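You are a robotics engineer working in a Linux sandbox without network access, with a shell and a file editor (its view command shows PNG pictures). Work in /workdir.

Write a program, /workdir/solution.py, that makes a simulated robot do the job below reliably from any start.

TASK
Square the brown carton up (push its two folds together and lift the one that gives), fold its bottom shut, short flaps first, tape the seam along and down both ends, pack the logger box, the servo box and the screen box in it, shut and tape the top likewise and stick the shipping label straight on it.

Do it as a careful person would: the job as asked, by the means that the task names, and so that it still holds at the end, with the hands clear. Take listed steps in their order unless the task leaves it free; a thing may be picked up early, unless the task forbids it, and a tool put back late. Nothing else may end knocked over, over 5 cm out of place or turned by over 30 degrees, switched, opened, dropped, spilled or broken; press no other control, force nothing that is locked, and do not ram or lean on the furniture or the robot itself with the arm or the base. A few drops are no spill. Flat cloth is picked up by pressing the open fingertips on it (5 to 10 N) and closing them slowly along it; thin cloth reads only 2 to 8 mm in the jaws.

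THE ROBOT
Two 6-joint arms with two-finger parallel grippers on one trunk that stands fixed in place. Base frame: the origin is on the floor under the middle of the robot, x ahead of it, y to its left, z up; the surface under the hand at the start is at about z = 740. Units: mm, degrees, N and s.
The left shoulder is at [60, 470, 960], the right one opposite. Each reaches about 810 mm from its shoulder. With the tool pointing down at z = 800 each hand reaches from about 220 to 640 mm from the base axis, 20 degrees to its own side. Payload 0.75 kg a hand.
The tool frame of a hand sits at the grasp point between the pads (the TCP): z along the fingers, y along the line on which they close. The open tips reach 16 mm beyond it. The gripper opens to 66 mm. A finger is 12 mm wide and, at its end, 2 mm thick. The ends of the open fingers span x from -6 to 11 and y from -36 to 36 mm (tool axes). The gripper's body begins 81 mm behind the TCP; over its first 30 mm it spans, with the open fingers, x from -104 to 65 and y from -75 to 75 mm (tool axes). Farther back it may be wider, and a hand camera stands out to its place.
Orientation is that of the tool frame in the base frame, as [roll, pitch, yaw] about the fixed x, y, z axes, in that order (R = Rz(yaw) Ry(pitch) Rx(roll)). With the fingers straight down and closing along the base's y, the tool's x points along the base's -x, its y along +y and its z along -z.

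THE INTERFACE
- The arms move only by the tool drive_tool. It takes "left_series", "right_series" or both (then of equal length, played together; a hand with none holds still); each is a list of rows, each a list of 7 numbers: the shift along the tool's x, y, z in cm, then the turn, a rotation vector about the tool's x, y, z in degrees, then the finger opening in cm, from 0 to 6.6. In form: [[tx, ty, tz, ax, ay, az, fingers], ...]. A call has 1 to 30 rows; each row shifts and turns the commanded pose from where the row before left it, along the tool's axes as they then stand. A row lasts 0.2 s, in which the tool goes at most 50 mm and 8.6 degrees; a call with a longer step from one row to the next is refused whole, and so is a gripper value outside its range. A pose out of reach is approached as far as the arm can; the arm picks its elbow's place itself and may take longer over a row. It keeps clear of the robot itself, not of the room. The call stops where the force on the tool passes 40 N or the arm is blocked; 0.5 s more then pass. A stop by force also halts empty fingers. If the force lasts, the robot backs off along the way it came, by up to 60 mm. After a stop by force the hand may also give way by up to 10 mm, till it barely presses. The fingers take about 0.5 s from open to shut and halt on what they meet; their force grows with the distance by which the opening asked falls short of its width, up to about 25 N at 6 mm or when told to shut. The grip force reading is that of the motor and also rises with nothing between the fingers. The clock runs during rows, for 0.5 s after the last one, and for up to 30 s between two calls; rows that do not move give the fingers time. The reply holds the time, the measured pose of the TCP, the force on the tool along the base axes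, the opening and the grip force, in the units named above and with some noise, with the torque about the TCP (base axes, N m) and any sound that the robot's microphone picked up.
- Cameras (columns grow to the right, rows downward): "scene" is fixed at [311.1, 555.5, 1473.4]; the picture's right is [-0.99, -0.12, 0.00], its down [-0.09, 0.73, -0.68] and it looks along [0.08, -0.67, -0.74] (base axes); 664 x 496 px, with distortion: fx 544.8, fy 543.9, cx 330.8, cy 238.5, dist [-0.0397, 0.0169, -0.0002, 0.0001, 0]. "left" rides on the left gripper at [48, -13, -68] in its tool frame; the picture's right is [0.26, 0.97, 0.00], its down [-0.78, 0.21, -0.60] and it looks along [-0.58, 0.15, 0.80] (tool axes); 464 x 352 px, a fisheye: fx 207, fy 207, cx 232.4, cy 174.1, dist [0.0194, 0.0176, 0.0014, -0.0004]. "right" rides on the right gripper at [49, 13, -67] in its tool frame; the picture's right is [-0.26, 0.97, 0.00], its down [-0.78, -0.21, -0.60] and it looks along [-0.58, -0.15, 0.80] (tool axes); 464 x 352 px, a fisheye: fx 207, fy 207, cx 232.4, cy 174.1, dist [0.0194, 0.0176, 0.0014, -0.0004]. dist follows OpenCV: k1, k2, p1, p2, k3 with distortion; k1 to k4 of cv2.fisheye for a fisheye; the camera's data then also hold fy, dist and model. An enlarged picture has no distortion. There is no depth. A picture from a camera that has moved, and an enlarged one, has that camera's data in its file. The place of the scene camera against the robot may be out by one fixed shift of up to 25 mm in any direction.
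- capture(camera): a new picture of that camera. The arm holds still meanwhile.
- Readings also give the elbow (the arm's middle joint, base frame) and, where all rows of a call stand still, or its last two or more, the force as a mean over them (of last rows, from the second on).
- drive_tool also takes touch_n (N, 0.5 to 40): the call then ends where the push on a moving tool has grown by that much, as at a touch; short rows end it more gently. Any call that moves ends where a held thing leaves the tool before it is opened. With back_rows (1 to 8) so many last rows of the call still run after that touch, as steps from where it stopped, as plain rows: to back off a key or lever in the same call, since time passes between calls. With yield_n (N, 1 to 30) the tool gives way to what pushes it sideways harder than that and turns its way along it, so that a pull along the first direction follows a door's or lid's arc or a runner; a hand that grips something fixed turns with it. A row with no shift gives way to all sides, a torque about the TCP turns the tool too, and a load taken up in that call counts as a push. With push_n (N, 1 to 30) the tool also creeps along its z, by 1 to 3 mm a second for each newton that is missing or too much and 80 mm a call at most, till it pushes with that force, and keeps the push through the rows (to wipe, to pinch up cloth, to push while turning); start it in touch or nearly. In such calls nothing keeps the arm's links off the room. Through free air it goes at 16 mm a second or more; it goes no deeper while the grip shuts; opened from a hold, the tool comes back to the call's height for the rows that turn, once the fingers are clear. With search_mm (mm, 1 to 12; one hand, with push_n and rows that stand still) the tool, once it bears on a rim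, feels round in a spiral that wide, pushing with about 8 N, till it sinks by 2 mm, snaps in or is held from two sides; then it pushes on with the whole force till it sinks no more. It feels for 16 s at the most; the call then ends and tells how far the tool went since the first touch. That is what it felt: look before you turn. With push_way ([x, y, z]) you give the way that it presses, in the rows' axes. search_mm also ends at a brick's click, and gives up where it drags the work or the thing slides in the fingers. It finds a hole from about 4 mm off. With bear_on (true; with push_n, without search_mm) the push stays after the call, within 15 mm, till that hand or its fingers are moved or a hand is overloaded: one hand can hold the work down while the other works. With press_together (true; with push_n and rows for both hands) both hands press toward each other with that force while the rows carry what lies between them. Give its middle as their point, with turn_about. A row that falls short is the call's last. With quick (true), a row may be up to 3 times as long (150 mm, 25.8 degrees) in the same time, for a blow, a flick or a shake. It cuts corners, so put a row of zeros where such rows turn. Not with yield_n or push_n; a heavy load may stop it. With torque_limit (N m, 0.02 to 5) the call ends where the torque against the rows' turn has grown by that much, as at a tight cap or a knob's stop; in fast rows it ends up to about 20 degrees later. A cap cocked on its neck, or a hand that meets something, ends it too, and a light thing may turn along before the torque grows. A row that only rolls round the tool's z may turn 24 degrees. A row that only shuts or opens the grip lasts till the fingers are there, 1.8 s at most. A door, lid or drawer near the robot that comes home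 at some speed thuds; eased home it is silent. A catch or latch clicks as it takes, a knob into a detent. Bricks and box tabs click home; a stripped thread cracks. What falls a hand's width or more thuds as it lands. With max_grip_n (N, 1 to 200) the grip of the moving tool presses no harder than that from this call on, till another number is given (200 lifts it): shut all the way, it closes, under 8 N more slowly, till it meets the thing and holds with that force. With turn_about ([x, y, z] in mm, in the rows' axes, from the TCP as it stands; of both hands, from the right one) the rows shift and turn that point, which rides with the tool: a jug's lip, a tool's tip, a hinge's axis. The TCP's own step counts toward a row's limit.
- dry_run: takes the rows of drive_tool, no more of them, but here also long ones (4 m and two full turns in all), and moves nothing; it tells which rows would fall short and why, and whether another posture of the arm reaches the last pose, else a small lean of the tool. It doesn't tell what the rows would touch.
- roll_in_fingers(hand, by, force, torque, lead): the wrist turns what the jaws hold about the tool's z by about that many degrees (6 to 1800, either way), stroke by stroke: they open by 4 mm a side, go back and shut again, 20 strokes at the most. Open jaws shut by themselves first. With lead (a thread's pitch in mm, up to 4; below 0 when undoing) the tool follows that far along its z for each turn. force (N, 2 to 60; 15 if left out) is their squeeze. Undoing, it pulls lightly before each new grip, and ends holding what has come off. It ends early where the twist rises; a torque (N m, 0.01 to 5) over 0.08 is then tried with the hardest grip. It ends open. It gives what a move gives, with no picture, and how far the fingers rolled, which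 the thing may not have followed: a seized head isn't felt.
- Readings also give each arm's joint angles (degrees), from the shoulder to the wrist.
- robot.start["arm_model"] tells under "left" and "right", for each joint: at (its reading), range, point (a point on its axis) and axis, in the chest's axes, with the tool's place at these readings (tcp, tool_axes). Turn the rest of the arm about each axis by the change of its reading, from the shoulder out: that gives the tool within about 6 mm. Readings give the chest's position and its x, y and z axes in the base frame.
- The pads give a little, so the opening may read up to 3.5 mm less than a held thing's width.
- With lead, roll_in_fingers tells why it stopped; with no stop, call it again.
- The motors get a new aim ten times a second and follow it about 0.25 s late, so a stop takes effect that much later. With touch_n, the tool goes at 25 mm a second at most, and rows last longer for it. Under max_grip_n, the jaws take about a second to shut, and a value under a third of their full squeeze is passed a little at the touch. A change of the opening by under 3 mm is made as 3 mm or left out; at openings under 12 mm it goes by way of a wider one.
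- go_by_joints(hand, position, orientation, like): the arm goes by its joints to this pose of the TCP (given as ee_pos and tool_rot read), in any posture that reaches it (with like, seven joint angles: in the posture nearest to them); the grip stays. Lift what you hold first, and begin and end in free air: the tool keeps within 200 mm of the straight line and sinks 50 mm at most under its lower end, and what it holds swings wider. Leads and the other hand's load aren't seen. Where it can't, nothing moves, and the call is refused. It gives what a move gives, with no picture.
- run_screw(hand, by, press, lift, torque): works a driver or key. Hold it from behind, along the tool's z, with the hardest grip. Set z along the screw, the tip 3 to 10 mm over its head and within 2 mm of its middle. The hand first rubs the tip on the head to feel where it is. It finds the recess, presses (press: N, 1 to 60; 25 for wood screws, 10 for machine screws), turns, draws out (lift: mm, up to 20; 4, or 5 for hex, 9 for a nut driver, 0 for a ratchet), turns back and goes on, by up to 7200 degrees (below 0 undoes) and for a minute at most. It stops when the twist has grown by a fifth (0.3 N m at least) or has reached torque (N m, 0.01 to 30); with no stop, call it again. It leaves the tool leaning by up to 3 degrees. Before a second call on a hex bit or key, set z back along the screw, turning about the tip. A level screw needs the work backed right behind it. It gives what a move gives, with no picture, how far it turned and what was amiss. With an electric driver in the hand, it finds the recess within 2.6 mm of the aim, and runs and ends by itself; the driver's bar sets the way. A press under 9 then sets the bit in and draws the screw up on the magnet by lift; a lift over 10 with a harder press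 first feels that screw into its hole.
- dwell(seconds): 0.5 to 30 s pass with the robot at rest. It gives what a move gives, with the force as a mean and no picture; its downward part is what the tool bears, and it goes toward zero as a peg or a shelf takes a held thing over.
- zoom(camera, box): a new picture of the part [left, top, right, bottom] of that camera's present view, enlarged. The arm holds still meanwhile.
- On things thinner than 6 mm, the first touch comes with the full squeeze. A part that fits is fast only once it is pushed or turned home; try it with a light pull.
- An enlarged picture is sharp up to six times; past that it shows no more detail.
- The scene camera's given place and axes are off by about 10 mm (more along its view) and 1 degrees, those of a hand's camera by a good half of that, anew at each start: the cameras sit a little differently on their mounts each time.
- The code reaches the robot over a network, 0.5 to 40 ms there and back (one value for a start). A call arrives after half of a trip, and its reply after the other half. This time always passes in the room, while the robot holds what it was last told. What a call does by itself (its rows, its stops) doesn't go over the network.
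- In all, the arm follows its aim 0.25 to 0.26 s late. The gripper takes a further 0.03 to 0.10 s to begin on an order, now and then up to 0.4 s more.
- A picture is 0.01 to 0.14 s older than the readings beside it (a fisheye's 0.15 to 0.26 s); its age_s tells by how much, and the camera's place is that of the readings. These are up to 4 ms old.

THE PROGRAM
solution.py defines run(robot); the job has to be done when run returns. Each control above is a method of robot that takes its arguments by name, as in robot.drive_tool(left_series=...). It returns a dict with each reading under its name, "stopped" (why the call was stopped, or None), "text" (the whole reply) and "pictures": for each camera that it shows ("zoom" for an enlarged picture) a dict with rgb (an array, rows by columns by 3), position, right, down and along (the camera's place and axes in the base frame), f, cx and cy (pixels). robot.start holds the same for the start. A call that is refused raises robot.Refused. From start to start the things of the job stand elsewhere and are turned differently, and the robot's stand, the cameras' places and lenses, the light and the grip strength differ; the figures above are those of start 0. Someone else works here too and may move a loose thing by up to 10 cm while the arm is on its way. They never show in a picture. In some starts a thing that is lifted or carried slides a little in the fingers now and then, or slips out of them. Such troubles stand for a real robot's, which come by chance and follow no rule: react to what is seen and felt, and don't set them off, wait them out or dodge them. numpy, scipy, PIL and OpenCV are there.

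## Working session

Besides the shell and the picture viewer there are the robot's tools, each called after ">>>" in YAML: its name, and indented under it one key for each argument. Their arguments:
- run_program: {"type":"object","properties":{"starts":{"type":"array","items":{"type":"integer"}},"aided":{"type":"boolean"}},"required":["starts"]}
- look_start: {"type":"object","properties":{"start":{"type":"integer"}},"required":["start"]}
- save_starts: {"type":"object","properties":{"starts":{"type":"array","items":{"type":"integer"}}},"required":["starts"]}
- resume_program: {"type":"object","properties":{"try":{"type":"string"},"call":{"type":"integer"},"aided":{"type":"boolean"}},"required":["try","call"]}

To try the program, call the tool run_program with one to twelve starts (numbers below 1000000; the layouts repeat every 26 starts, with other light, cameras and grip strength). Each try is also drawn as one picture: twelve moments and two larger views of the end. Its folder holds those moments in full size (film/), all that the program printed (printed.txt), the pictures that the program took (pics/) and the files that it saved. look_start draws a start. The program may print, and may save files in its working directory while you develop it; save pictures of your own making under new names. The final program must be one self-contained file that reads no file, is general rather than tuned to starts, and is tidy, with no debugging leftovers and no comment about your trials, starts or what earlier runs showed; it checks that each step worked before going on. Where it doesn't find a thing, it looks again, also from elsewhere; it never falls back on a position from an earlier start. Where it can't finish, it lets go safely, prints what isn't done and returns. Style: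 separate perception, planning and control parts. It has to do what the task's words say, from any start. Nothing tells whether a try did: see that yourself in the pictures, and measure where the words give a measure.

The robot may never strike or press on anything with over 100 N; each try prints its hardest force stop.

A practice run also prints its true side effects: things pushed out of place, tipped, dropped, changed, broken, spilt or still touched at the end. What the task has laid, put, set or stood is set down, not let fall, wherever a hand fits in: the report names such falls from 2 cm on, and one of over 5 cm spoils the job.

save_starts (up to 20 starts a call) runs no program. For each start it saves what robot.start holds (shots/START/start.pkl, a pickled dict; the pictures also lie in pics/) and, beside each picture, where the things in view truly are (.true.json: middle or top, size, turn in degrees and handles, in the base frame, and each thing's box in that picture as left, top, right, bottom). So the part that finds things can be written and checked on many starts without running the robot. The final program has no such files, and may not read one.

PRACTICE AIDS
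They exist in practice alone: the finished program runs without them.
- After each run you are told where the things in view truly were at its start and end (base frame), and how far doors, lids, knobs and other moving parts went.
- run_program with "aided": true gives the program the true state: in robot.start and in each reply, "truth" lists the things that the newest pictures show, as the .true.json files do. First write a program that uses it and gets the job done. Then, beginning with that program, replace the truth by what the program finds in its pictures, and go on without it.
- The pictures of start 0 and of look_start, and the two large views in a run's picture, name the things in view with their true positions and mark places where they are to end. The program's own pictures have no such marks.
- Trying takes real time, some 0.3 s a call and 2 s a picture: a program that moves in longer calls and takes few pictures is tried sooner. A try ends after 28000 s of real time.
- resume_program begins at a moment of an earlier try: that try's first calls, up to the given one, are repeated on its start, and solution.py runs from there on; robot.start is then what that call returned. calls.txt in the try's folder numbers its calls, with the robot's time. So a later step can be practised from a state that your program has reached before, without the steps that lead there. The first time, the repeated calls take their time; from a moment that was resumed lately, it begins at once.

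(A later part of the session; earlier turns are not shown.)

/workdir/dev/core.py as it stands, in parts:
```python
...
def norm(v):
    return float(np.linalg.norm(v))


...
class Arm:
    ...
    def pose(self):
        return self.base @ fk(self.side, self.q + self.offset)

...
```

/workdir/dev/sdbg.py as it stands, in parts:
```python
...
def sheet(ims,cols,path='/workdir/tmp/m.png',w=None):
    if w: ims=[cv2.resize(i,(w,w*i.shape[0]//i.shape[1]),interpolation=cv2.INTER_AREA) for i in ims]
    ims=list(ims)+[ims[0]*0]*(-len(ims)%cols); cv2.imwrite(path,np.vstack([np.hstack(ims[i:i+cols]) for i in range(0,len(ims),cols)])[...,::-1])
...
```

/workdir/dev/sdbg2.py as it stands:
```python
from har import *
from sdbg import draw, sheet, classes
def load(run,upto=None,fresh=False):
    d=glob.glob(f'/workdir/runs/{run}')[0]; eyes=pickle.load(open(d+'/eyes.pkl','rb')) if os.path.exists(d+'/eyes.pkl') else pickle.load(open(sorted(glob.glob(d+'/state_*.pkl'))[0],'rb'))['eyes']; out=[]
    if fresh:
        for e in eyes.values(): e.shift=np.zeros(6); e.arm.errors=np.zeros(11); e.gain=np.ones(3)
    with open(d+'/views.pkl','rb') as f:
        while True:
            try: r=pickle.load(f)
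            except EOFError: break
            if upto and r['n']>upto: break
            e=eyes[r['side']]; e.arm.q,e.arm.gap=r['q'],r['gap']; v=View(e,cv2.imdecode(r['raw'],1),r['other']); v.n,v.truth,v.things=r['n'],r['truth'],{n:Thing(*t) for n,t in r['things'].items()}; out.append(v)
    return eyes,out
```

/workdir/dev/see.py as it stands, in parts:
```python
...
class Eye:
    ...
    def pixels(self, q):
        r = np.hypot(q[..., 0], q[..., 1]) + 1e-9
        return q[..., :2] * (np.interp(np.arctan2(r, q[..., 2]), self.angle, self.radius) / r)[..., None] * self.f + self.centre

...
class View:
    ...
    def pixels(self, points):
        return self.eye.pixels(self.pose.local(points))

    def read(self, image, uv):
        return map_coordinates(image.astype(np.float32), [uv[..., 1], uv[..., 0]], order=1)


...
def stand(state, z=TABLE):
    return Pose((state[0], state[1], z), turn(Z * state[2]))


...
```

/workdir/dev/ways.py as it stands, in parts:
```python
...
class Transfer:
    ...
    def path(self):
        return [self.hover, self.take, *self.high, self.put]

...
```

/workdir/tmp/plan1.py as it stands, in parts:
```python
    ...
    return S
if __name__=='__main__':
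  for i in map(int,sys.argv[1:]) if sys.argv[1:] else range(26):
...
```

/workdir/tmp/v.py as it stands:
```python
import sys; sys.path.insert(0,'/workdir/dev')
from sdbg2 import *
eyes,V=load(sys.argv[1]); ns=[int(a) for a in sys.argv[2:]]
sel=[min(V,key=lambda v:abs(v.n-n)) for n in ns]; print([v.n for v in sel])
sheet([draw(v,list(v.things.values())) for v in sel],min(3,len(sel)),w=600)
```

```bash
cd /workdir; cut -c1-185 runs/096_start8/log.txt | grep -v "enter\|SAVED" | sed -n '/drag/,$p' | head -150
```

```text
[124 163s] drag screen box left [-80.7 59.0 0.0] tilt 50.00
[128 169s]   see screen box [610.0 67.8 53.6] share 1.00 err [2.0 0.8 -0.4] z755 t0
[133 176s] pressed | L [610 67 781] e[-1 -1 -1 -0 -0 -0] F[3 -2 2] g0
[134 179s] dragged | L [523 132 767] e[-6 6 -14 1 2 0] F[-0 0 -4] g0
[158 202s]   see screen box [608.9 67.6 53.6] share 0.82 err [0.9 -0.4 0.6] z755 t0
[158 202s] drag screen box left [-80.6 59.1 0.0] tilt 50.00
[161 206s]   see screen box [609.0 68.7 53.4] share 1.00 err [1.0 0.7 0.4] z755 t0
[163 209s] pressed | L [609 67 781] e[0 -0 -1 0 -0 -0] F[8 -5 1] g0
[164 212s] dragged | L [522 132 768] e[-6 5 -14 1 2 -0] F[-2 3 -3] g0
[188 235s]   see screen box [608.2 68.6 53.5] share 0.84 err [1.2 -0.4 0.5] z755 t0
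[188 235s] drag screen box left [-80.7 59.1 0.0] tilt 50.00
[191 239s]   see screen box [608.0 69.2 53.5] share 0.87 err [1.0 0.2 0.5] z755 t0
[193 242s] pressed | L [608 68 781] e[1 -1 -1 0 -0 -0] F[5 -3 -0] g0
[194 246s] dragged | L [524 131 769] e[-4 4 -13 2 1 0] F[3 0 -4] g0
[218 268s]   see screen box [606.3 69.6 53.2] share 0.82 err [1.3 -0.4 0.2] z755 t0
[218 268s] drag screen box left [-80.7 59.1 0.0] tilt 40.00
[221 273s]   see screen box [606.3 70.7 53.1] share 0.96 err [1.3 0.7 0.1] z755 t0
[223 276s] pressed | L [608 69 783] e[1 -0 -1 0 0 0] F[-3 2 4] g0
[224 279s] dragged | L [522 133 770] e[-5 5 -13 1 2 -0] F[-2 -0 -2] g0
[228 284s]   see screen box [566.5 98.3 52.3] share 0.77 err [8.5 -7.7 0.3] z765 t90
[228 284s] drag screen box left [-55.5 83.2 0.0] tilt 20.00
[231 288s]   see screen box [566.5 98.3 52.3] share 0.40 err [8.5 -7.7 0.3] z765 t90
[234 291s]   see screen box [566.7 99.1 51.0] share 0.52 err [8.7 -6.9 -1.0] z765 t90
[234 291s] drag screen box left [-55.6 83.1 0.0] tilt 20.00
[237 295s]   see screen box [566.7 99.1 51.0] share 0.42 err [8.7 -6.9 -1.0] z765 t90
[240 298s]   see screen box [566.8 99.5 52.3] share 0.48 err [8.8 -6.5 0.3] z765 t90
[240 298s] drag screen box left [-55.7 83.1 0.0] tilt 20.00
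[243 302s]   see screen box [566.8 99.5 52.3] share 0.40 err [8.8 -6.5 0.3] z765 t90
[246 305s]   see screen box [566.5 99.1 51.6] share 0.45 err [8.5 -6.9 -0.4] z765 t90
[246 305s] drag screen box left [-55.6 83.1 0.0] tilt 20.00
[249 309s]   see screen box [566.5 99.1 51.6] share 0.40 err [8.5 -6.9 -0.4] z765 t90
[252 312s]   see screen box [567.0 99.0 51.7] share 0.45 err [9.0 -7.0 -0.3] z765 t90
[252 312s] ===== squaring the carton
[259 320s]   see carton [334.7 78.5 -90.9 2.6] share 0.88 c[331.2 4.0 746.3] fw[332 79 744] u-90.8/-0.00 vz0.00 th2.0 bot 0 -0 0 0 top 0 - 0 0
[264 328s] tip on table 1.48 -0.04
[281 342s] pushed -40 | L [338 207 752] e[2 17 3 -0 -0 2] F[-4 23 13] g0 | R [334 -188 757] e[3 -33 -2 -2 0 -4] F[4 -24 -2] g0
[281 342s]    true c[332.3 10.6 746.8] fw[333 86 745] u-90.3/-0.02 vz0.00 th2.0 bot 0 -0 0 0 top 0 - 0 0
[282 345s] lifted | L [338 207 752] e[2 17 3 0 -0 2] F[-4 22 13] g0 | R [335 -185 782] e[4 -31 -1 -2 -0 -5] F[7 -20 -8] g0
[282 345s]    true c[332.9 12.0 759.5] fw[333 86 745] u-90.1/-0.01 vz0.00 th11.8 bot 0 -0 0 0 top 0 - 0 0
[283 346s] 18 | L [338 208 753] e[-0 1 3 -0 -1 -0] F[1 12 -1] g0 | R [339 -180 798] e[3 -7 -2 -0 -0 -0] F[-5 -18 -4] g0
[283 346s]    true c[334.7 15.5 767.8] fw[334 87 745] u-89.5/-0.02 vz0.00 th18.2 bot 0 -0 0 0 top 0 - 0 0
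[284 348s] 28 | L [338 209 753] e[-0 2 3 -0 -0 -0] F[-2 8 -1] g0 | R [342 -168 825] e[5 -4 3 -0 -1 -1] F[-4 -16 -2] g0
[284 348s]    true c[335.9 21.9 781.5] fw[335 88 746] u-89.1/-0.02 vz0.00 th29.6 bot 0 -0 0 0 top 0 - 0 0
[285 349s] 40 | L [338 209 752] e[-0 2 2 -0 -0 -0] F[3 5 -4] g0 | R [342 -151 850] e[6 -4 3 0 -1 -1] F[-2 -10 -2] g0
[285 349s]    true c[335.9 30.5 794.0] fw[335 88 746] u-89.0/-0.02 vz-0.00 th41.1 bot 0 -0 0 0 top 0 - 0 0
[286 351s] 52 | L [338 209 752] e[-0 2 2 -0 -0 -0] F[-1 1 -1] g0 | R [343 -130 870] e[6 -5 2 0 -0 -1] F[-2 -7 -2] g0
[286 351s]    true c[336.2 40.9 803.9] fw[335 88 746] u-88.9/-0.02 vz-0.00 th51.7 bot 0 -0 0 0 top 0 - 0 0
[289 355s] upright | L [338 210 752] e[-0 3 2 0 -0 -0] F[-0 1 -2] g0 | R [339 -23 904] e[0 2 7 1 -0 -1] F[-4 -6 7] g0
[289 355s]    true c[334.8 94.2 821.4] fw[335 88 747] u-89.1/-0.03 vz0.00 th96.1 bot 0 -0 0 0 top 0 - 0 0
[294 363s] over | L [340 348 972] e[-0 1 2 0 0 0] F[-1 -1 -1] g0 | R [345 76 865] e[5 3 11 1 -1 0] F[-7 -12 8] g0
[294 363s]    true c[333.9 141.3 796.5] fw[335 88 744] u-89.0/0.00 vz0.00 th135.0 bot 0 -0 0 0 top 0 - 0 0
[303 396s]   see carton [334.4 88.3 -89.0 92.6] share 0.88 c[334.8 92.5 818.6] fw[335 89 744] u-89.0/-0.00 vz-0.00 th92.9 bot 0 -0 0 0 top - -0 0 0
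[303 396s] ===== standing the carton up
[315 416s] clamped | L [331 223 845] e[1 1 -0 0 0 0] F[3 7 -6] g66 | R [334 -38 846] e[-1 0 1 -0 -0 0] F[1 -8 -4] g66
[316 420s] up | L [355 132 891] e[4 1 -1 0 -0 0] F[2 10 0] g66 | R [345 -129 890] e[-7 2 -2 -0 0 1] F[-4 -10 -2] g66
[328 437s]   see carton [324.6 0.4 -2.5 92.7 -3.6 -0.3 -1.5 -0.7] share 0.83 c[323.7 1.5 861.4] fw[249 1 861] u-92.3/0.00 vz-1.00 th92.5 bot 0 -0 0 0 top -0 -0 - 0
[328 437s] ===== folding the short bottom flaps
[334 444s]   see carton [325.8 0.4 -2.2 92.5 -1.4 -0.5 -1.5 -0.9] share 0.69 c[323.7 1.5 861.4] fw[249 1 861] u-92.3/0.00 vz-1.00 th92.5 bot 0 -0 0 0 top -0 -0 - 0
[341 452s] 85 | L [252 95 982] e[1 0 -1 1 0 1] F[-7 12 -1] g66 | R [245 -89 982] e[1 -1 -1 -0 0 -1] F[-7 -11 -0] g66
[341 452s]    true c[321.1 2.6 861.9] fw[246 4 861] u-92.4/-0.00 vz-1.00 th91.6 bot 0 36 0 37 top 1 -0 - 0
[345 455s] 63 | L [246 70 948] e[-2 -1 1 -0 0 0] F[1 1 7] g66 | R [242 -63 949] e[-1 2 2 0 -0 -0] F[2 0 7] g66
[345 455s]    true c[316.4 0.1 862.4] fw[241 3 861] u-92.9/-0.01 vz-1.00 th90.3 bot 0 77 0 80 top 4 -0 - 0
[346 456s] 60 | L [247 69 937] e[-0 0 0 -0 0 1] F[2 0 7] g66 | R [242 -61 937] e[0 1 1 0 -0 -0] F[2 -1 7] g66
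[346 456s]    true c[316.5 0.1 862.3] fw[242 4 861] u-92.8/-0.01 vz-1.00 th90.2 bot 0 91 0 94 top 4 -0 - 0
[349 460s] 56 | L [249 64 931] e[-0 -1 3 -1 -0 -0] F[-7 8 8] g40 | R [244 -58 930] e[-1 0 2 1 -0 0] F[-4 -5 6] g40
[349 460s]    true c[323.9 2.5 861.3] fw[249 3 861] u-92.5/0.00 vz-1.00 th92.1 bot 8 90 0 90 top 3 -0 - 0
[352 464s] 52 | L [262 61 916] e[0 1 -1 -0 -0 0] F[-9 9 6] g8 | R [257 -55 915] e[0 -1 -2 1 -0 0] F[-8 -10 4] g8
[352 464s]    true c[324.0 2.7 861.1] fw[249 3 861] u-92.1/-0.00 vz-1.00 th92.2 bot 39 94 0 94 top 1 -0 - 0
[362 481s] held | L [319 24 1003] e[0 -2 2 0 -0 -0] F[-0 -2 11] g64 | R [258 -55 915] e[1 -1 -2 1 0 0] F[-2 -2 5] g8
[362 481s]    true c[324.9 3.0 861.3] fw[250 3 861] u-92.5/-0.00 vz-1.00 th92.4 bot 42 94 0 83 top 1 -0 4 -
[370 492s] ironed | L [345 24 948] e[-1 -0 2 0 -0 -1] F[-2 -2 11] g64 | R [256 -195 1041] e[1 -0 0 0 -0 -0] F[0 1 -1] g56
[370 492s]    true c[324.8 3.0 861.2] fw[250 3 861] u-91.8/-0.00 vz-1.00 th91.7 bot 90 90 -0 90 top 2 - 2 0
[380 521s]   see carton [327.2 2.2 -1.5 91.5 50.1 79.6 -0.2 80.4] share 0.83 c[325.0 3.0 861.2] fw[250 3 861] u-91.5/-0.00 vz-1.00 th91.5 bot 51 88 -0 86 top 2 -0 - 0
[380 521s] ===== bringing the carton to the tape gun
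[385 526s]   see carton [326.0 0.5 -1.4 91.4 50.2 79.6 0.2 80.4] share 0.59 c[324.9 3.0 861.2] fw[250 3 861] u-91.5/-0.00 vz-1.00 th91.5 bot 51 88 -0 86 top 2 - 2 0
[394 539s] pinched 2.50 22.50
[407 557s]   see carton [334.3 -158.9 -52.9 92.1 48.4 83.8 -1.0 80.3] share 0.82 c[332.5 -158.5 861.3] fw[286 -100 861] u-142.8/-0.00 vz-1.00 th91.4 bot 50 88 -0 86 top 2 -0 1 -
[407 557s] ===== folding the long bottom flaps
[415 566s]   see carton [333.6 -160.3 -52.9 92.0 48.0 83.8 -0.4 80.9] share 0.74 c[332.6 -158.5 861.3] fw[286 -100 861] u-142.9/-0.00 vz-1.00 th91.4 bot 50 88 -0 86 top 2 - 1 0
[424 577s] pinned | L [284 -158 920] e[2 0 1 -1 -0 -1] F[1 -3 14] g0 | R [432 -175 1010] e[-0 -0 -1 -0 0 -0] F[6 6 2] g36
[424 577s]    true c[333.9 -160.2 861.2] fw[287 -102 861] u-142.7/-0.00 vz-1.00 th91.4 bot 90 90 -0 90 top 2 - 3 0
[436 588s] both | L [284 -158 920] e[2 0 0 -1 -0 -1] F[-1 4 13] g0 | R [383 -111 924] e[-7 6 -0 0 -0 -1] F[1 0 15] g36
[436 588s]    true c[330.3 -155.8 861.1] fw[283 -97 861] u-142.5/0.00 vz-1.00 th91.2 bot 90 90 90 90 top 6 - -1 0
[443 601s] left only | L [325 -215 947] e[0 -0 1 0 -0 -0] F[0 -1 13] g64 | R [444 -190 1054] e[0 -0 -0 -0 0 0] F[-6 -4 -5] g36
[443 601s]    true c[331.4 -157.2 861.0] fw[284 -99 861] u-142.5/0.00 vz-1.00 th91.2 bot 89 90 90 90 top 4 - 1 0
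[447 604s]   see carton [333.1 -158.9 -52.8 91.7 90.0 90.0 90.0 90.0] share 0.94 c[331.5 -157.2 861.0] fw[285 -99 861] u-142.5/-0.00 vz-1.00 th91.2 bot 89 90 90 90 top 4 -0 1 -
[447 604s] ===== taking the tape gun
[452 610s]   see tape gun [573.9 -475.9 1.9] share 0.70 err [1.9 0.1 0.9] z769 t0
[461 623s] gap 21.90
[467 629s]    gun p[-35 19 28] pv40 ip-0.3 roller[499 54 -111] ph46 gap22 c[331.6 -157.2 861.2] fw[285 -99 861] u-142.4/0.00 vz-1.00 th91.2 bot 89 90 90 90 top 4 - - 0
[467 629s] ===== taping the bottom
[475 642s]    gun p[-35 16 31] pv40 ip-1.1 roller[-17 133 -48] ph79 gap22 c[331.5 -157.1 861.1] fw[285 -99 861] u-142.4/0.00 vz-1.00 th91.2 bot 89 90 90 90 top 4 - - 0
[476 646s] >> heard: rip
[476 646s] roll [45.0 13.3 78.0 90.0 11.0] [-0.1 46.6 14.5] [12.8 5.9 5.3] [0.1 -0.6 0.6]
[479 647s]    gun p[-36 17 31] pv39 ip0.2 roller[-15 46 14] ph77 gap22 c[331.3 -157.1 861.1] fw[284 -99 861] u-142.5/0.00 vz-1.00 th91.2 bot 90 90 90 90 top 4 - - 0
[482 654s] >> heard: rip, rip
[482 654s] roll [-75.0 13.3 78.0 90.0 11.0] [0.4 -72.8 15.2] [8.8 5.8 3.7] [0.1 -0.7 0.4]
[490 662s]    gun p[-37 17 31] pv39 ip0.2 roller[-11 -74 14] ph77 gap22 c[333.6 -160.0 861.2] fw[287 -102 861] u-142.5/0.00 vz-1.00 th91.2 bot 90 90 90 90 top 2 - - 0
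[491 664s] >> heard: rip
[491 664s] roll [-95.0 10.0 68.0 90.0 10.0] [0.5 -91.1 15.2] [5.7 2.2 6.3] [0.5 -1.1 0.3]
[492 664s] >> heard: rip
[492 664s] roll [-104.0 10.0 68.0 90.0 10.0] [1.0 -100.8 15.6] [6.0 4.3 6.7] [0.5 -1.2 0.6]
[493 665s] roll [-108.0 10.0 68.0 90.0 10.0] [0.3 -105.4 15.4] [6.6 4.1 4.9] [0.4 -1.3 0.6]
[494 666s] roll [-112.0 10.0 68.0 90.0 10.0] [-0.1 -114.5 13.3] [4.3 2.9 -1.4] [-0.3 -0.0 0.0]
[495 667s] roll [-116.0 10.0 68.0 90.0 10.0] [0.6 -124.3 5.9] [8.2 4.6 -2.4] [-1.4 1.4 -0.5]
[498 668s]    gun p[-37 16 31] pv38 ip-0.7 roller[-10 -129 4] ph71 gap22 c[333.6 -160.0 861.1] fw[287 -101 861] u-142.5/0.00 vz-1.00 th91.2 bot 90 90 90 90 top 2 - - 0
[498 668s] slip 0.94
[499 672s] roll [-121.0 -52.0 43.0 180.0 11.0] [-0.8 -113.5 -38.8] [-2.4 -2.8 0.6] [1.4 -1.8 -0.3]
[502 673s]    gun p[-39 13 32] pv39 ip-4.2 roller[-12 -126 -51] ph46 gap22 c[333.6 -160.0 861.1] fw[287 -101 861] u-142.5/0.00 vz-1.00 th91.2 bot 90 90 90 90 top 2 - - 0
[503 674s] >> heard: snap
[503 674s] roll [-121.0 -52.0 48.0 180.0 8.0] [-0.8 -113.1 -39.9] [-7.9 -5.4 -5.7] [1.2 -1.9 -0.2]
[506 675s]    gun p[-39 13 32] pv38 ip-4.5 roller[-11 -128 -52] ph51 gap22 c[333.6 -160.0 861.1] fw[287 -101 861] u-142.5/0.00 vz-1.00 th91.2 bot 90 90 90 90 top 2 - - 0
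[510 682s] ===== putting the tape gun back
[517 693s]    gun p[-38 17 30] pv40 ip-4.5 roller[532 79 -122] ph48 gap22 c[332.1 -158.0 861.3] fw[285 -99 861] u-142.6/0.00 vz-1.00 th91.2 bot 90 90 90 90 top - - - 0
[523 704s]   see tape gun [572.9 -476.8 1.2] share 0.69 err [1.9 0.2 1.2] z769 t0
[523 704s] ===== turning the carton over
[529 710s]   see carton [333.5 -159.6 -52.5 91.4 86.0 90.0 87.1 89.9] share 0.84 c[332.0 -158.0 861.2] fw[285 -99 861] u-142.6/-0.00 vz-1.00 th91.2 bot 90 90 90 90 top 2 -0 1 -
[539 726s] clamped | L [259 -97 885] e[-0 -1 0 0 0 -0] F[-4 3 -3] g46 | R [375 -248 886] e[0 -0 1 0 -0 -0] F[4 -7 -0] g47
[540 731s] up | L [360 96 905] e[-1 -2 1 0 0 -0] F[0 7 1] g46 | R [376 -95 902] e[-1 -2 -2 -0 0 0] F[-0 -9 -2] g47
[552 747s]   see carton [353.6 -0.0 -83.2 90.7 83.2 90.0 90.0 90.0] share 0.87 c[352.9 1.4 853.6] fw[345 76 854] u98.4/1.00 vz-0.00 th91.2 bot 90 90 90 90 top 1 2 1 1
[562 764s] clamped | L [317 92 854] e[1 0 -2 0 0 0] F[-2 9 -3] g40 | R [338 -98 854] e[-1 -0 -1 -0 -0 0] F[2 -9 -3] g40
[563 768s] up | L [336 93 841] e[-3 -2 -3 0 0 -0] F[-4 11 1] g40 | R [355 -96 843] e[0 -2 -1 -0 0 -0] F[-0 -12 -0] g40
[575 786s]   see carton [345.4 -0.7 -84.9 89.3 0.1 0.9 0.1 1.3] share 0.86 c[343.6 -0.5 787.5] fw[338 74 787] u5.4/0.00 vz1.00 th91.2 bot 90 - 90 90 top 1 2 1 1
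[575 786s] ===== bringing the carton before the robot
[580 791s]   see carton [344.0 -0.3 -85.1 89.3 0.8 0.9 0.6 1.3] share 0.66 c[343.5 -0.4 787.5] fw[338 74 788] u5.4/0.00 vz1.00 th91.2 bot - 90 90 90 top 1 2 1 1
[584 798s] pinched 2.50 22.90
[594 813s]   see carton [326.8 2.3 -1.0 89.0 0.0 0.6 -1.0 0.4] share 0.86 c[324.7 3.1 787.5] fw[250 6 788] u89.1/0.00 vz1.00 th91.2 bot 90 90 - 90 top 1 1 -0 1
[594 813s] ===== packing the logger box
[599 819s]   see logger box [371.4 459.7 -1.9] share 1.00 err [2.4 0.7 0.1] z760 t0
[607 828s] at box | L [388 458 783] e[-1 -1 -0 -0 0 -0] F[-2 0 0] g66
[608 831s] gap 52.50
[611 839s]   in hand logger box [24.2 0.1 18.0] tilt 0 gap 52.50 
[614 845s] put | L [350 -29 792] e[1 -0 2 -0 -0 -0] F[-4 9 -2] g52
[618 851s]   see logger box [331.3 -28.8 -1.0] share 1.00 err [1.3 -2.8 -0.0] z766 t6
[618 851s]    true c[324.7 3.1 787.4] fw[250 6 787] u89.1/0.00 vz1.00 th91.2 bot 90 - 90 90 top 1 1 -0 1
[618 851s] ===== packing the servo box
[622 855s]   see servo box [487.1 401.0 -10.3] share 0.66 err [1.1 1.0 -0.3] z757 t0
[630 865s] at box | L [489 400 777] e[-1 -0 -0 0 0 -0] F[-4 -0 -2] g64
[631 868s] gap 46.20
[633 875s]   in hand servo box [8.1 0.6 19.1] tilt 0 gap 46.20 
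[635 879s] put | L [358 32 789] e[3 -1 5 -0 -0 0] F[-5 10 4] g46
[639 885s]   see servo box [351.4 32.8 -1.0] share 0.66 err [-2.6 2.8 -0.0] z763 t6
[639 885s]    true c[324.7 3.0 787.4] fw[250 6 787] u89.1/-0.00 vz1.00 th91.2 bot 90 90 90 - top 1 1 -1 1
[639 885s] ===== packing the screen box
[639 885s] drag screen box left [-80.7 59.1 0.0] tilt 20.00
[644 891s]   see screen box [564.0 102.9 52.4] share 0.56 err [6.0 -3.1 0.4] z765 t90
[648 897s] pressed | L [575 93 793] e[3 -2 7 -1 -1 -0] F[7 -6 7] g0
[649 900s] dragged | L [491 154 785] e[-0 -0 -0 -0 -0 0] F[-2 0 6] g0
[653 905s]   see screen box [501.0 148.6 49.3] share 1.00 err [1.0 -1.4 0.3] z755 t180
[653 905s] left []
```

View /workdir/runs/096_start8/film.png

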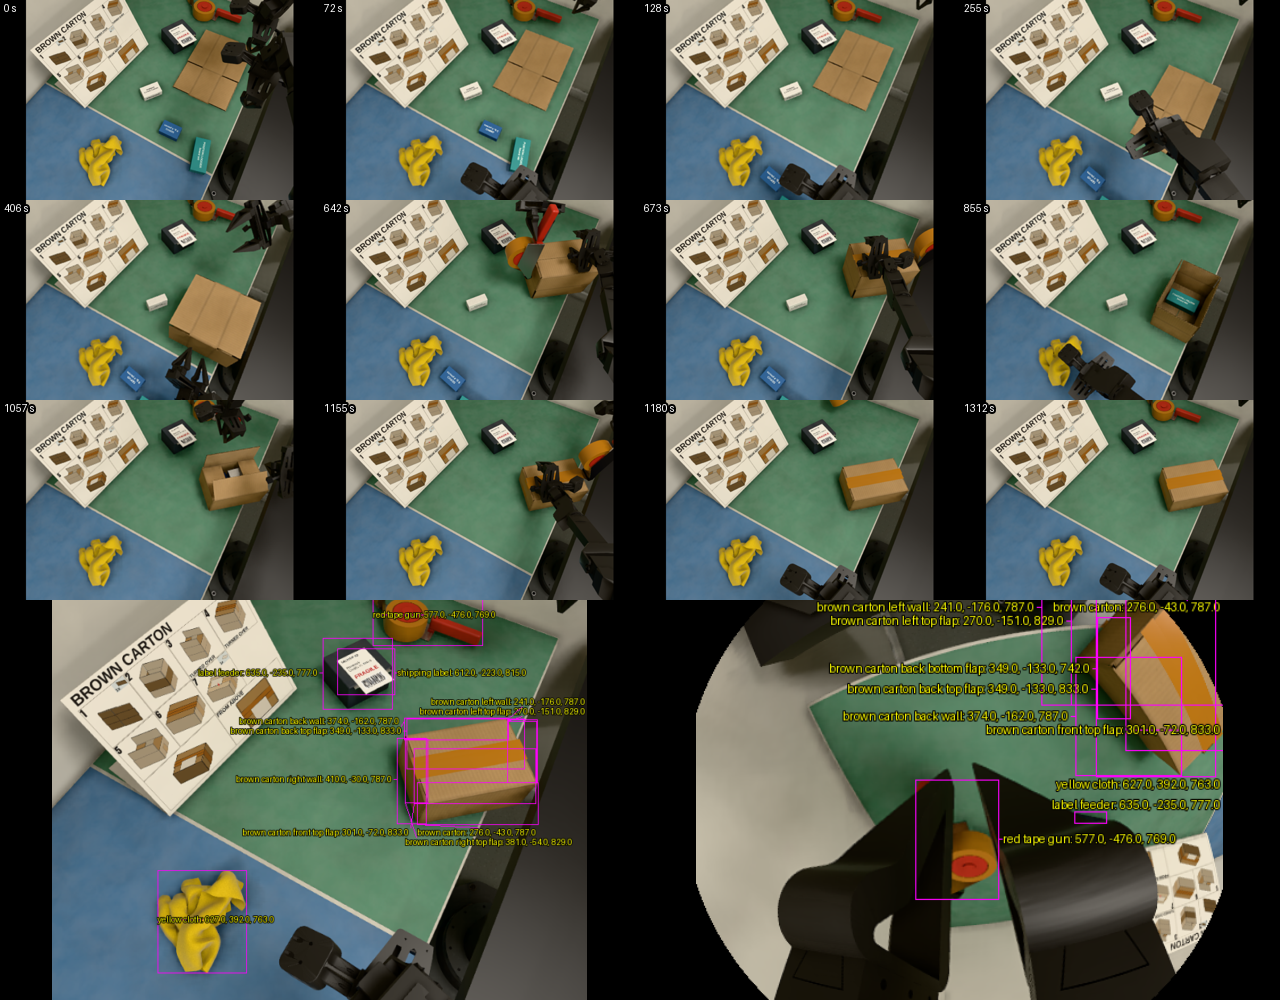

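```bash
cd /workdir; cut -c1-150 runs/096_start8/log.txt | grep -v "enter\|SAVED" | sed -n '/653 905s. left/,$p' | grep -v "rip$\|gun p.*XX" | cut -c1-140; echo; cut -c1-130 runs/096_start0/log.txt | grep -v "enter\|SAVED" | sed -n '/taking the tape/,$p'; echo; cut -c1-130 runs/096_start13/log.txt | grep -v "enter\|SAVED" | tail -8
```

```text
[653 905s] left []
[658 910s]   see screen box [500.7 149.5 49.4] share 0.67 err [0.7 -0.5 0.4] z755 t180
[663 917s] at box | L [509 159 773] e[1 0 0 0 -0 -0] F[-6 6 -1] g66
[664 919s] gap 47.90
[665 924s]   in hand screen box [19.5 0.2 14.5] tilt 180 gap 47.90 
[667 928s] put | L [349 -29 822] e[1 0 1 -0 -0 -0] F[-2 4 -2] g48
[671 934s]   see screen box [336.3 -28.9 -1.0] share 0.67 err [0.3 -0.9 -0.0] z802 t180
[671 934s]    true c[324.6 3.2 787.4] fw[250 6 787] u89.1/0.00 vz1.00 th91.2 bot 90 - 90 90 top 1 1 -1 1
[671 934s] ===== folding the short top flaps
[680 944s]   see carton [326.0 2.2 -1.0 88.9 0.5 1.1 -1.0 0.7] share 0.86 c[324.6 3.1 787.3] fw[250 6 787] u89.1/0.00 vz1.00 th91.2 bot 90 9
[685 949s] 85 | L [253 96 910] e[4 1 0 1 0 2] F[-6 12 2] g66 | R [249 -89 910] e[4 -1 0 -0 0 -1] F[-7 -11 2] g66
[685 949s]    true c[324.5 3.2 787.4] fw[250 6 787] u89.2/-0.00 vz1.00 th91.2 bot 90 90 90 90 top 1 36 - 34
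[689 952s] 63 | L [245 71 876] e[-2 -1 1 -1 -0 0] F[4 -1 8] g66 | R [244 -64 875] e[-1 1 1 1 -0 -1] F[4 1 8] g65
[689 952s]    true c[324.4 3.2 787.6] fw[249 6 787] u89.1/-0.00 vz1.00 th91.2 bot 90 90 90 90 top 1 79 - 77
[690 953s] 60 | L [244 68 863] e[-2 -1 -1 -0 0 0] F[-5 9 6] g66 | R [242 -62 863] e[-2 -0 0 1 -0 -1] F[-0 -4 6] g65
[690 953s]    true c[324.5 3.2 787.3] fw[250 6 787] u89.1/-0.00 vz1.00 th91.2 bot 90 90 90 90 top 1 93 - 91
[693 956s] 56 | L [245 64 857] e[-3 -1 3 -1 0 -0] F[-8 8 6] g40 | R [242 -58 857] e[-3 0 2 0 0 -0] F[-9 -12 11] g40
[693 956s]    true c[321.7 2.9 787.3] fw[247 6 787] u88.8/-0.00 vz1.00 th91.2 bot 90 90 90 90 top 8 90 - 87
[696 960s] 52 | L [256 61 842] e[-4 -0 -2 -0 1 -1] F[-10 10 7] g8 | R [254 -53 842] e[-5 1 -2 0 1 1] F[-13 -10 8] g8
[696 960s]    true c[319.0 3.0 787.2] fw[244 7 787] u88.5/-0.00 vz1.00 th91.2 bot 90 90 90 90 top 40 94 - 92
[706 977s] held | L [317 27 929] e[-1 -1 0 0 -0 -1] F[0 -2 9] g65 | R [256 -52 842] e[-3 2 -2 0 1 1] F[-7 -4 5] g7
[706 977s]    true c[321.4 3.3 787.2] fw[247 7 787] u88.0/-0.00 vz1.00 th91.2 bot 90 90 90 90 top 42 88 - 91
[714 988s] ironed | L [345 27 874] e[0 -0 1 0 0 -0] F[-4 8 10] g65 | R [257 -191 968] e[1 1 1 0 -0 0] F[1 1 0] g56
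[714 988s]    true c[324.0 4.0 787.1] fw[249 6 787] u89.4/0.00 vz1.00 th91.2 bot 90 90 90 90 top 90 90 - 90
[724 1017s]   see carton [326.2 2.6 -0.9 88.9 49.8 80.3 -0.9 80.7] share 0.89 c[324.0 4.0 787.4] fw[249 6 787] u89.3/0.00 vz1.00 th91.2 bot 
[724 1017s] ===== bringing the carton to the tape gun
[729 1023s]   see carton [325.6 1.8 -0.6 88.9 49.8 80.3 -0.2 80.8] share 0.82 c[324.0 4.0 787.4] fw[249 6 787] u89.3/0.00 vz1.00 th91.2 bot 
[736 1033s] pinched 2.50 22.70
[748 1050s]   see carton [328.1 -107.9 -48.9 89.4 47.1 80.2 -0.6 81.0] share 0.82 c[326.5 -107.1 787.4] fw[278 -50 787] u41.2/0.00 vz1.00 th
[748 1050s] ===== folding the long top flaps
[756 1059s]   see carton [327.7 -108.6 -49.0 89.2 47.6 80.2 0.5 81.0] share 0.86 c[326.5 -107.2 787.4] fw[278 -50 787] u41.2/0.00 vz1.00 th9
[765 1069s] pinned | L [276 -112 846] e[-0 -1 -0 -1 -0 -1] F[0 -7 10] g0 | R [427 -115 941] e[1 1 3 0 -0 0] F[1 3 -1] g36
[765 1069s]    true c[326.5 -107.1 787.3] fw[278 -50 787] u41.3/0.00 vz1.00 th91.2 bot 90 90 90 90 top 90 90 -0 90
[777 1081s] both | L [275 -111 846] e[-1 -1 -0 -1 -0 -1] F[1 -6 11] g0 | R [376 -59 850] e[-4 3 -1 0 -1 -1] F[-2 -4 13] g36
[777 1081s]    true c[326.5 -107.0 787.2] fw[278 -50 787] u41.3/-0.00 vz1.00 th91.2 bot 90 90 - 90 top 90 90 90 90
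[784 1093s] left only | L [322 -162 873] e[-1 2 0 1 -1 0] F[-3 11 16] g65 | R [440 -130 981] e[1 1 1 -0 -0 -0] F[-6 -5 -5] g36
[784 1093s]    true c[326.5 -107.0 787.2] fw[278 -50 787] u41.3/0.00 vz1.00 th91.2 bot 90 90 90 90 top 90 90 90 90
[788 1097s]   see carton [328.1 -108.0 -49.0 88.9 90.0 90.0 90.0 90.0] share 0.97 c[326.5 -107.1 787.1] fw[278 -50 787] u41.2/-0.00 vz1.00 t
[788 1097s] ===== taking the tape gun
[793 1102s]   see tape gun [572.7 -477.1 1.3] share 0.72 err [1.7 -0.1 1.3] z769 t0
[799 1112s] gap 21.80
[805 1118s]    gun p[-40 19 30] pv39 ip-0.7 roller[547 -10 -38] ph47 gap22 c[326.6 -107.3 787.1] fw[278 -50 787] u41.3/-0.00 vz1.00 th91.2 b
[805 1118s] ===== taping the top
[812 1130s]    gun p[-39 17 32] pv39 ip-0.8 roller[-12 135 -51] ph79 gap22 c[326.6 -107.3 787.1] fw[278 -50 787] u41.3/-0.00 vz1.00 th91.2 b
[813 1134s] roll [45.0 13.3 78.0 90.0 11.0] [1.2 50.0 16.8] [12.3 7.0 4.6] [0.5 -1.4 1.1]
[816 1135s]    gun p[-40 20 32] pv39 ip2.7 roller[-10 59 13] ph74 gap22 c[326.6 -107.5 787.3] fw[278 -50 787] u41.4/-0.00 vz1.00 th91.2 bot 
[819 1142s] roll [-75.0 13.3 78.0 90.0 11.0] [-0.6 -69.9 17.6] [8.7 4.8 4.8] [0.9 -1.6 0.7]
[825 1148s]    gun p[-41 19 32] pv38 ip2.2 roller[-11 -62 13] ph74 gap22 c[326.7 -107.4 787.2] fw[278 -50 787] u41.4/0.00 vz1.00 th91.2 bot 
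[826 1149s] roll [-95.0 10.0 68.0 90.0 10.0] [-0.2 -88.5 16.0] [6.2 3.4 5.8] [0.9 -1.8 0.9]
[827 1150s] roll [-104.0 10.0 68.0 90.0 10.0] [-1.3 -98.5 16.1] [5.7 4.7 4.7] [1.0 -1.9 0.9]
[828 1151s] roll [-108.0 10.0 68.0 90.0 10.0] [-0.7 -102.5 16.1] [6.4 4.8 4.3] [1.0 -1.8 1.0]
[829 1151s] roll [-112.0 10.0 68.0 90.0 10.0] [-0.2 -106.7 16.1] [5.8 4.9 4.7] [0.9 -1.8 0.9]
[830 1152s] roll [-116.0 10.0 68.0 90.0 10.0] [0.1 -110.7 16.0] [5.3 5.5 3.8] [0.9 -1.7 1.0]
[831 1153s] roll [-120.0 10.0 68.0 90.0 10.0] [0.2 -114.0 16.1] [5.6 4.7 4.5] [1.0 -1.8 0.9]
[832 1154s] roll [-124.0 10.0 68.0 90.0 10.0] [-0.3 -118.1 15.9] [5.1 5.0 5.3] [1.0 -1.8 1.0]
[833 1154s] roll [-128.0 10.0 68.0 90.0 10.0] [1.9 -134.7 8.2] [1.9 2.1 -1.6] [-0.9 0.3 -0.1]
[836 1155s]    gun p[-42 16 33] pv38 ip-1.1 roller[-7 -138 0] ph70 gap22 c[326.6 -107.5 787.2] fw[278 -50 787] u41.3/0.00 vz1.00 th91.2 bot 
[836 1155s] slip 4.22
[837 1160s] roll [-121.0 -52.0 43.0 180.0 11.0] [4.7 -110.5 -41.0] [0.6 -3.5 2.1] [1.1 -1.8 -0.4]
[840 1160s]    gun p[-43 14 34] pv38 ip-2.8 roller[-5 -126 -60] ph48 gap22 c[326.6 -107.5 787.2] fw[278 -50 787] u41.3/0.00 vz1.00 th91.2 bo
[841 1162s] >> heard: snap
[841 1162s] roll [-121.0 -52.0 48.0 180.0 8.0] [0.5 -109.6 -41.4] [-7.8 -4.8 -3.7] [1.3 -2.1 -0.2]
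[844 1163s]    gun p[-43 13 33] pv38 ip-3.4 roller[-7 -130 -60] ph53 gap22 c[326.6 -107.5 787.2] fw[278 -50 787] u41.3/0.00 vz1.00 th91.2 bo
[848 1171s] ===== putting the tape gun back
[854 1180s]    gun p[-43 19 31] pv39 ip-0.6 roller[575 26 -53] ph47 gap22 ?
[860 1191s]   see tape gun [579.0 -476.5 1.7] share 0.68 err [2.0 -0.5 0.7] z769 t0
[860 1191s] ===== finding the carton
[866 1197s]   see carton [327.6 -109.0 -48.7 88.9 88.5 90.0 87.5 90.0] share 0.88 c[326.6 -107.5 787.2] fw[278 -50 787] u41.3/0.00 vz1.00 th
[866 1197s] ===== taking the label
[870 1202s]   see label [612.8 -224.7 -27.8] share 0.94 err [0.8 -1.7 0.2] z815 t0
[877 1210s] STOP stopped in row 3 (right hand): the arm was blocked (hand on something outside); the commanded pose is now the 
[881 1216s] STOP stopped in row 3 (right hand): the arm was blocked (hand on something outside); the commanded pose is now the 
[885 1223s]   in hand label [-1.8 -106.7 111.4] tilt 0 gap 0.00 
[885 1223s] ===== sticking the label on
[889 1228s]   in hand label [-243.2 -82.6 201.0] tilt 0 gap 0.00 
[945 1307s] label [138.9 28.0 278.3] yaw 21.29 0 [814.0, 816.0]

[295 413s] ===== taking the tape gun
[300 418s]   see tape gun [456.7 -504.2 3.9] share 0.64 err [-1.3 -3.2 0.9] z769 t0
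[306 427s] gap 21.90
[312 433s]    gun p[-43 22 27] pv38 ip0.2 roller[445 -47 -108] ph43 gap22 c[337.0 -158.5 861.1] fw[294 -97 861] u-142.0/-0.00 vz-1
[312 433s] ===== taping the bottom
[319 445s]    gun p[-38 19 30] pv39 ip-0.2 roller[-12 139 -50] ph78 gap22 c[337.0 -158.6 861.0] fw[294 -97 861] u-142.0/-0.00 vz-1
[320 449s] >> heard: rip, rip, rip
[320 449s] roll [45.0 13.3 78.0 90.0 11.0] [0.2 48.9 13.1] [14.6 7.8 6.3] [0.3 -1.0 0.7]
[323 450s]    gun p[-38 28 29] pv38 ip9.9 roller[-9 84 14] ph67 gap24 c[337.0 -158.5 861.0] fw[294 -97 861] u-142.0/-0.00 vz-1.00 
[326 457s] >> heard: rip, rip
[326 457s] roll [-75.0 13.3 78.0 90.0 11.0] [0.5 -72.2 14.1] [9.0 5.9 5.9] [0.5 -1.1 0.8]
[334 465s]    gun p[-39 27 29] pv39 ip9.0 roller[-11 -40 14] ph68 gap24 c[337.7 -159.5 861.1] fw[294 -98 861] u-142.1/0.00 vz-1.00
[335 466s] >> heard: rip
[335 466s] roll [-95.0 10.0 68.0 90.0 10.0] [-0.2 -93.8 9.8] [8.2 2.3 5.4] [0.0 -0.2 -0.0]
[336 467s] >> heard: rip
[336 467s] roll [-104.0 10.0 68.0 90.0 10.0] [0.2 -103.5 10.1] [8.0 5.4 3.3] [0.0 -0.2 0.3]
[337 468s] roll [-108.0 10.0 68.0 90.0 10.0] [-0.3 -107.7 10.0] [7.9 4.7 2.7] [-0.0 -0.3 0.5]
[338 468s] roll [-112.0 10.0 68.0 90.0 10.0] [-0.3 -111.9 10.1] [6.8 4.0 2.8] [0.1 -0.3 0.4]
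[339 469s] roll [-116.0 10.0 68.0 90.0 10.0] [-0.7 -116.1 10.1] [7.7 4.4 3.0] [0.1 -0.3 0.4]
[340 470s] >> heard: rip
[340 470s] roll [-120.0 10.0 68.0 90.0 10.0] [-0.4 -120.2 10.2] [7.1 5.0 4.2] [0.1 -0.3 0.4]
[341 471s] roll [-124.0 10.0 68.0 90.0 10.0] [0.5 -124.1 10.2] [6.9 4.9 3.6] [0.1 -0.2 0.4]
[342 471s] roll [-128.0 10.0 68.0 90.0 10.0] [0.1 -128.5 10.3] [8.7 3.6 3.7] [0.1 -0.2 0.4]
[343 472s] roll [-132.0 10.0 68.0 90.0 10.0] [-0.6 -132.6 10.2] [7.4 3.5 3.6] [0.1 -0.3 0.4]
[346 473s]    gun p[-39 26 30] pv39 ip8.1 roller[-13 -104 14] ph60 gap24 c[337.8 -159.6 861.1] fw[294 -98 861] u-142.0/0.00 vz-1.0
[346 473s] slip 6.57
[347 477s] STOP stopped in row 16 (right hand): the force on the tool passed its limit at 41 N (the readings are from after th
[347 477s] FAILED taping the bottom: the tape gun is stopped

[127 172s] put | L [514 520 769] e[-1 1 -1 0 -0 -0] F[-2 -0 -0] g48
[129 175s] >> left hand out of reach, approached as far as the arm can: row 5 (row 5: the arm can't take that pose from this postu
[131 176s]   see servo box [521.0 516.9 6.3] share 0.90 err [4.0 -0.1 0.3] z757 t0
[131 176s] drag screen box right [-84.6 -53.4 0.0] tilt 50.00
[135 182s]   see screen box [642.0 -104.6 142.1] share 0.98 err [2.0 -1.6 0.1] z755 t0
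[138 186s] pressed | R [644 -102 779] e[1 -0 -3 0 0 -0] F[-3 -0 1] g0
[139 190s] dragged | R [555 -161 772] e[-3 -6 -10 -1 1 -1] F[2 0 -2] g0
[164 214s] FAILED making room: the screen box is not to be found
```

```bash
cd /workdir
python - <<'E'
import sys; sys.path.insert(0,'/workdir/dev')
from sdbg2 import *
eyes,V=load('096_start0'); sel=[v for v in V if v.n>303]; print([v.n for v in sel])
sheet([cv2.resize(np.uint8(np.clip(v.rgb*1.2,0,1)**.8*255),None,fx=2,fy=2,interpolation=cv2.INTER_CUBIC) for v in sel[:6]],3,w=640)
E
```

```text
[308, 311, 318, 322, 333, 345]
```

View /workdir/tmp/m.png

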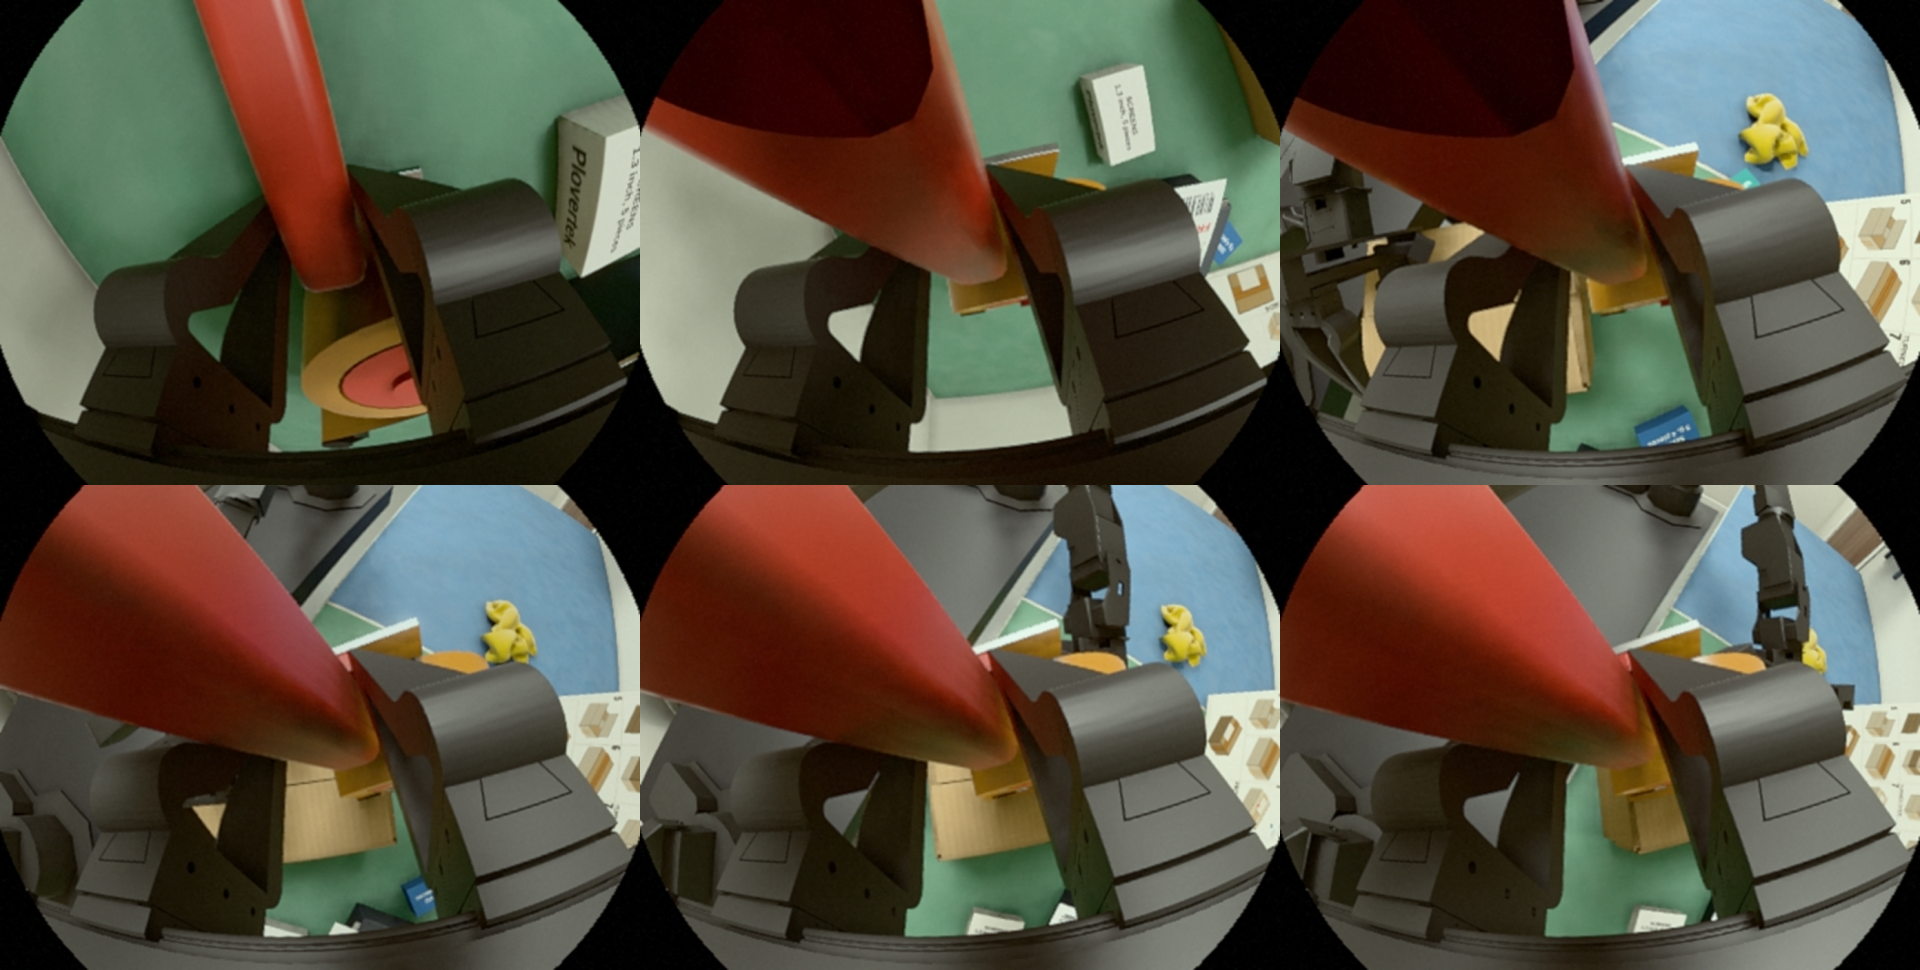

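```bash
cd /workdir; cat > tmp/tp.py <<'E'
"""unfolded picture of the seam: tp.py RUN n0 n1 (views between the calls), rim z"""
import sys; sys.path.insert(0,'/workdir/dev')
from sdbg2 import *
def unfold(v,top):
    s,x=np.meshgrid(np.arange(-200,200,1.),np.arange(-70,70,1.)); a=np.clip(s,-113.5,113.5); z=1.75-np.maximum(np.abs(s)-113.5,0)
    P=top.at(np.dstack([x,a,z])); n=np.where((np.abs(s)>113.5)[...,None],np.sign(s)[...,None]*top.R[:,1],Z); d=v.pose.p-P
    uv=v.pixels(P); ok=v.read(v.free,uv)*((n*d).sum(2)/np.linalg.norm(d,axis=2)>.15)
    return np.uint8(np.clip(np.dstack([v.read(v.rgb[...,c],uv) for c in range(3)])*1.3,0,1)**.8*255*ok[...,None])
if __name__=='__main__':
  ims=[]
  for spec in sys.argv[1:]:
    run,a,b=spec.split(':'); eyes,V=load(run)
    for v in V:
        if int(a)<=v.n<=int(b):
            c=v.things['carton']; im=unfold(v,stand(c.state,c.level+45.5)); cv2.putText(im,f'{run} {v.n}',(2,12),0,.4,(255,255,255)); ims.append(im)
  sheet(ims,3,w=600)
E
python tmp/tp.py 096_start8:524:530 096_start8:861:867 096_start8:888:947; python tmp/v.py 096_start8 526 529 863 866 >/dev/null; cp tmp/m.png tmp/m2.png; python tmp/tp.py 096_start8:524:530 096_start8:861:867 096_start8:888:947
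```

```text
(no output)
```

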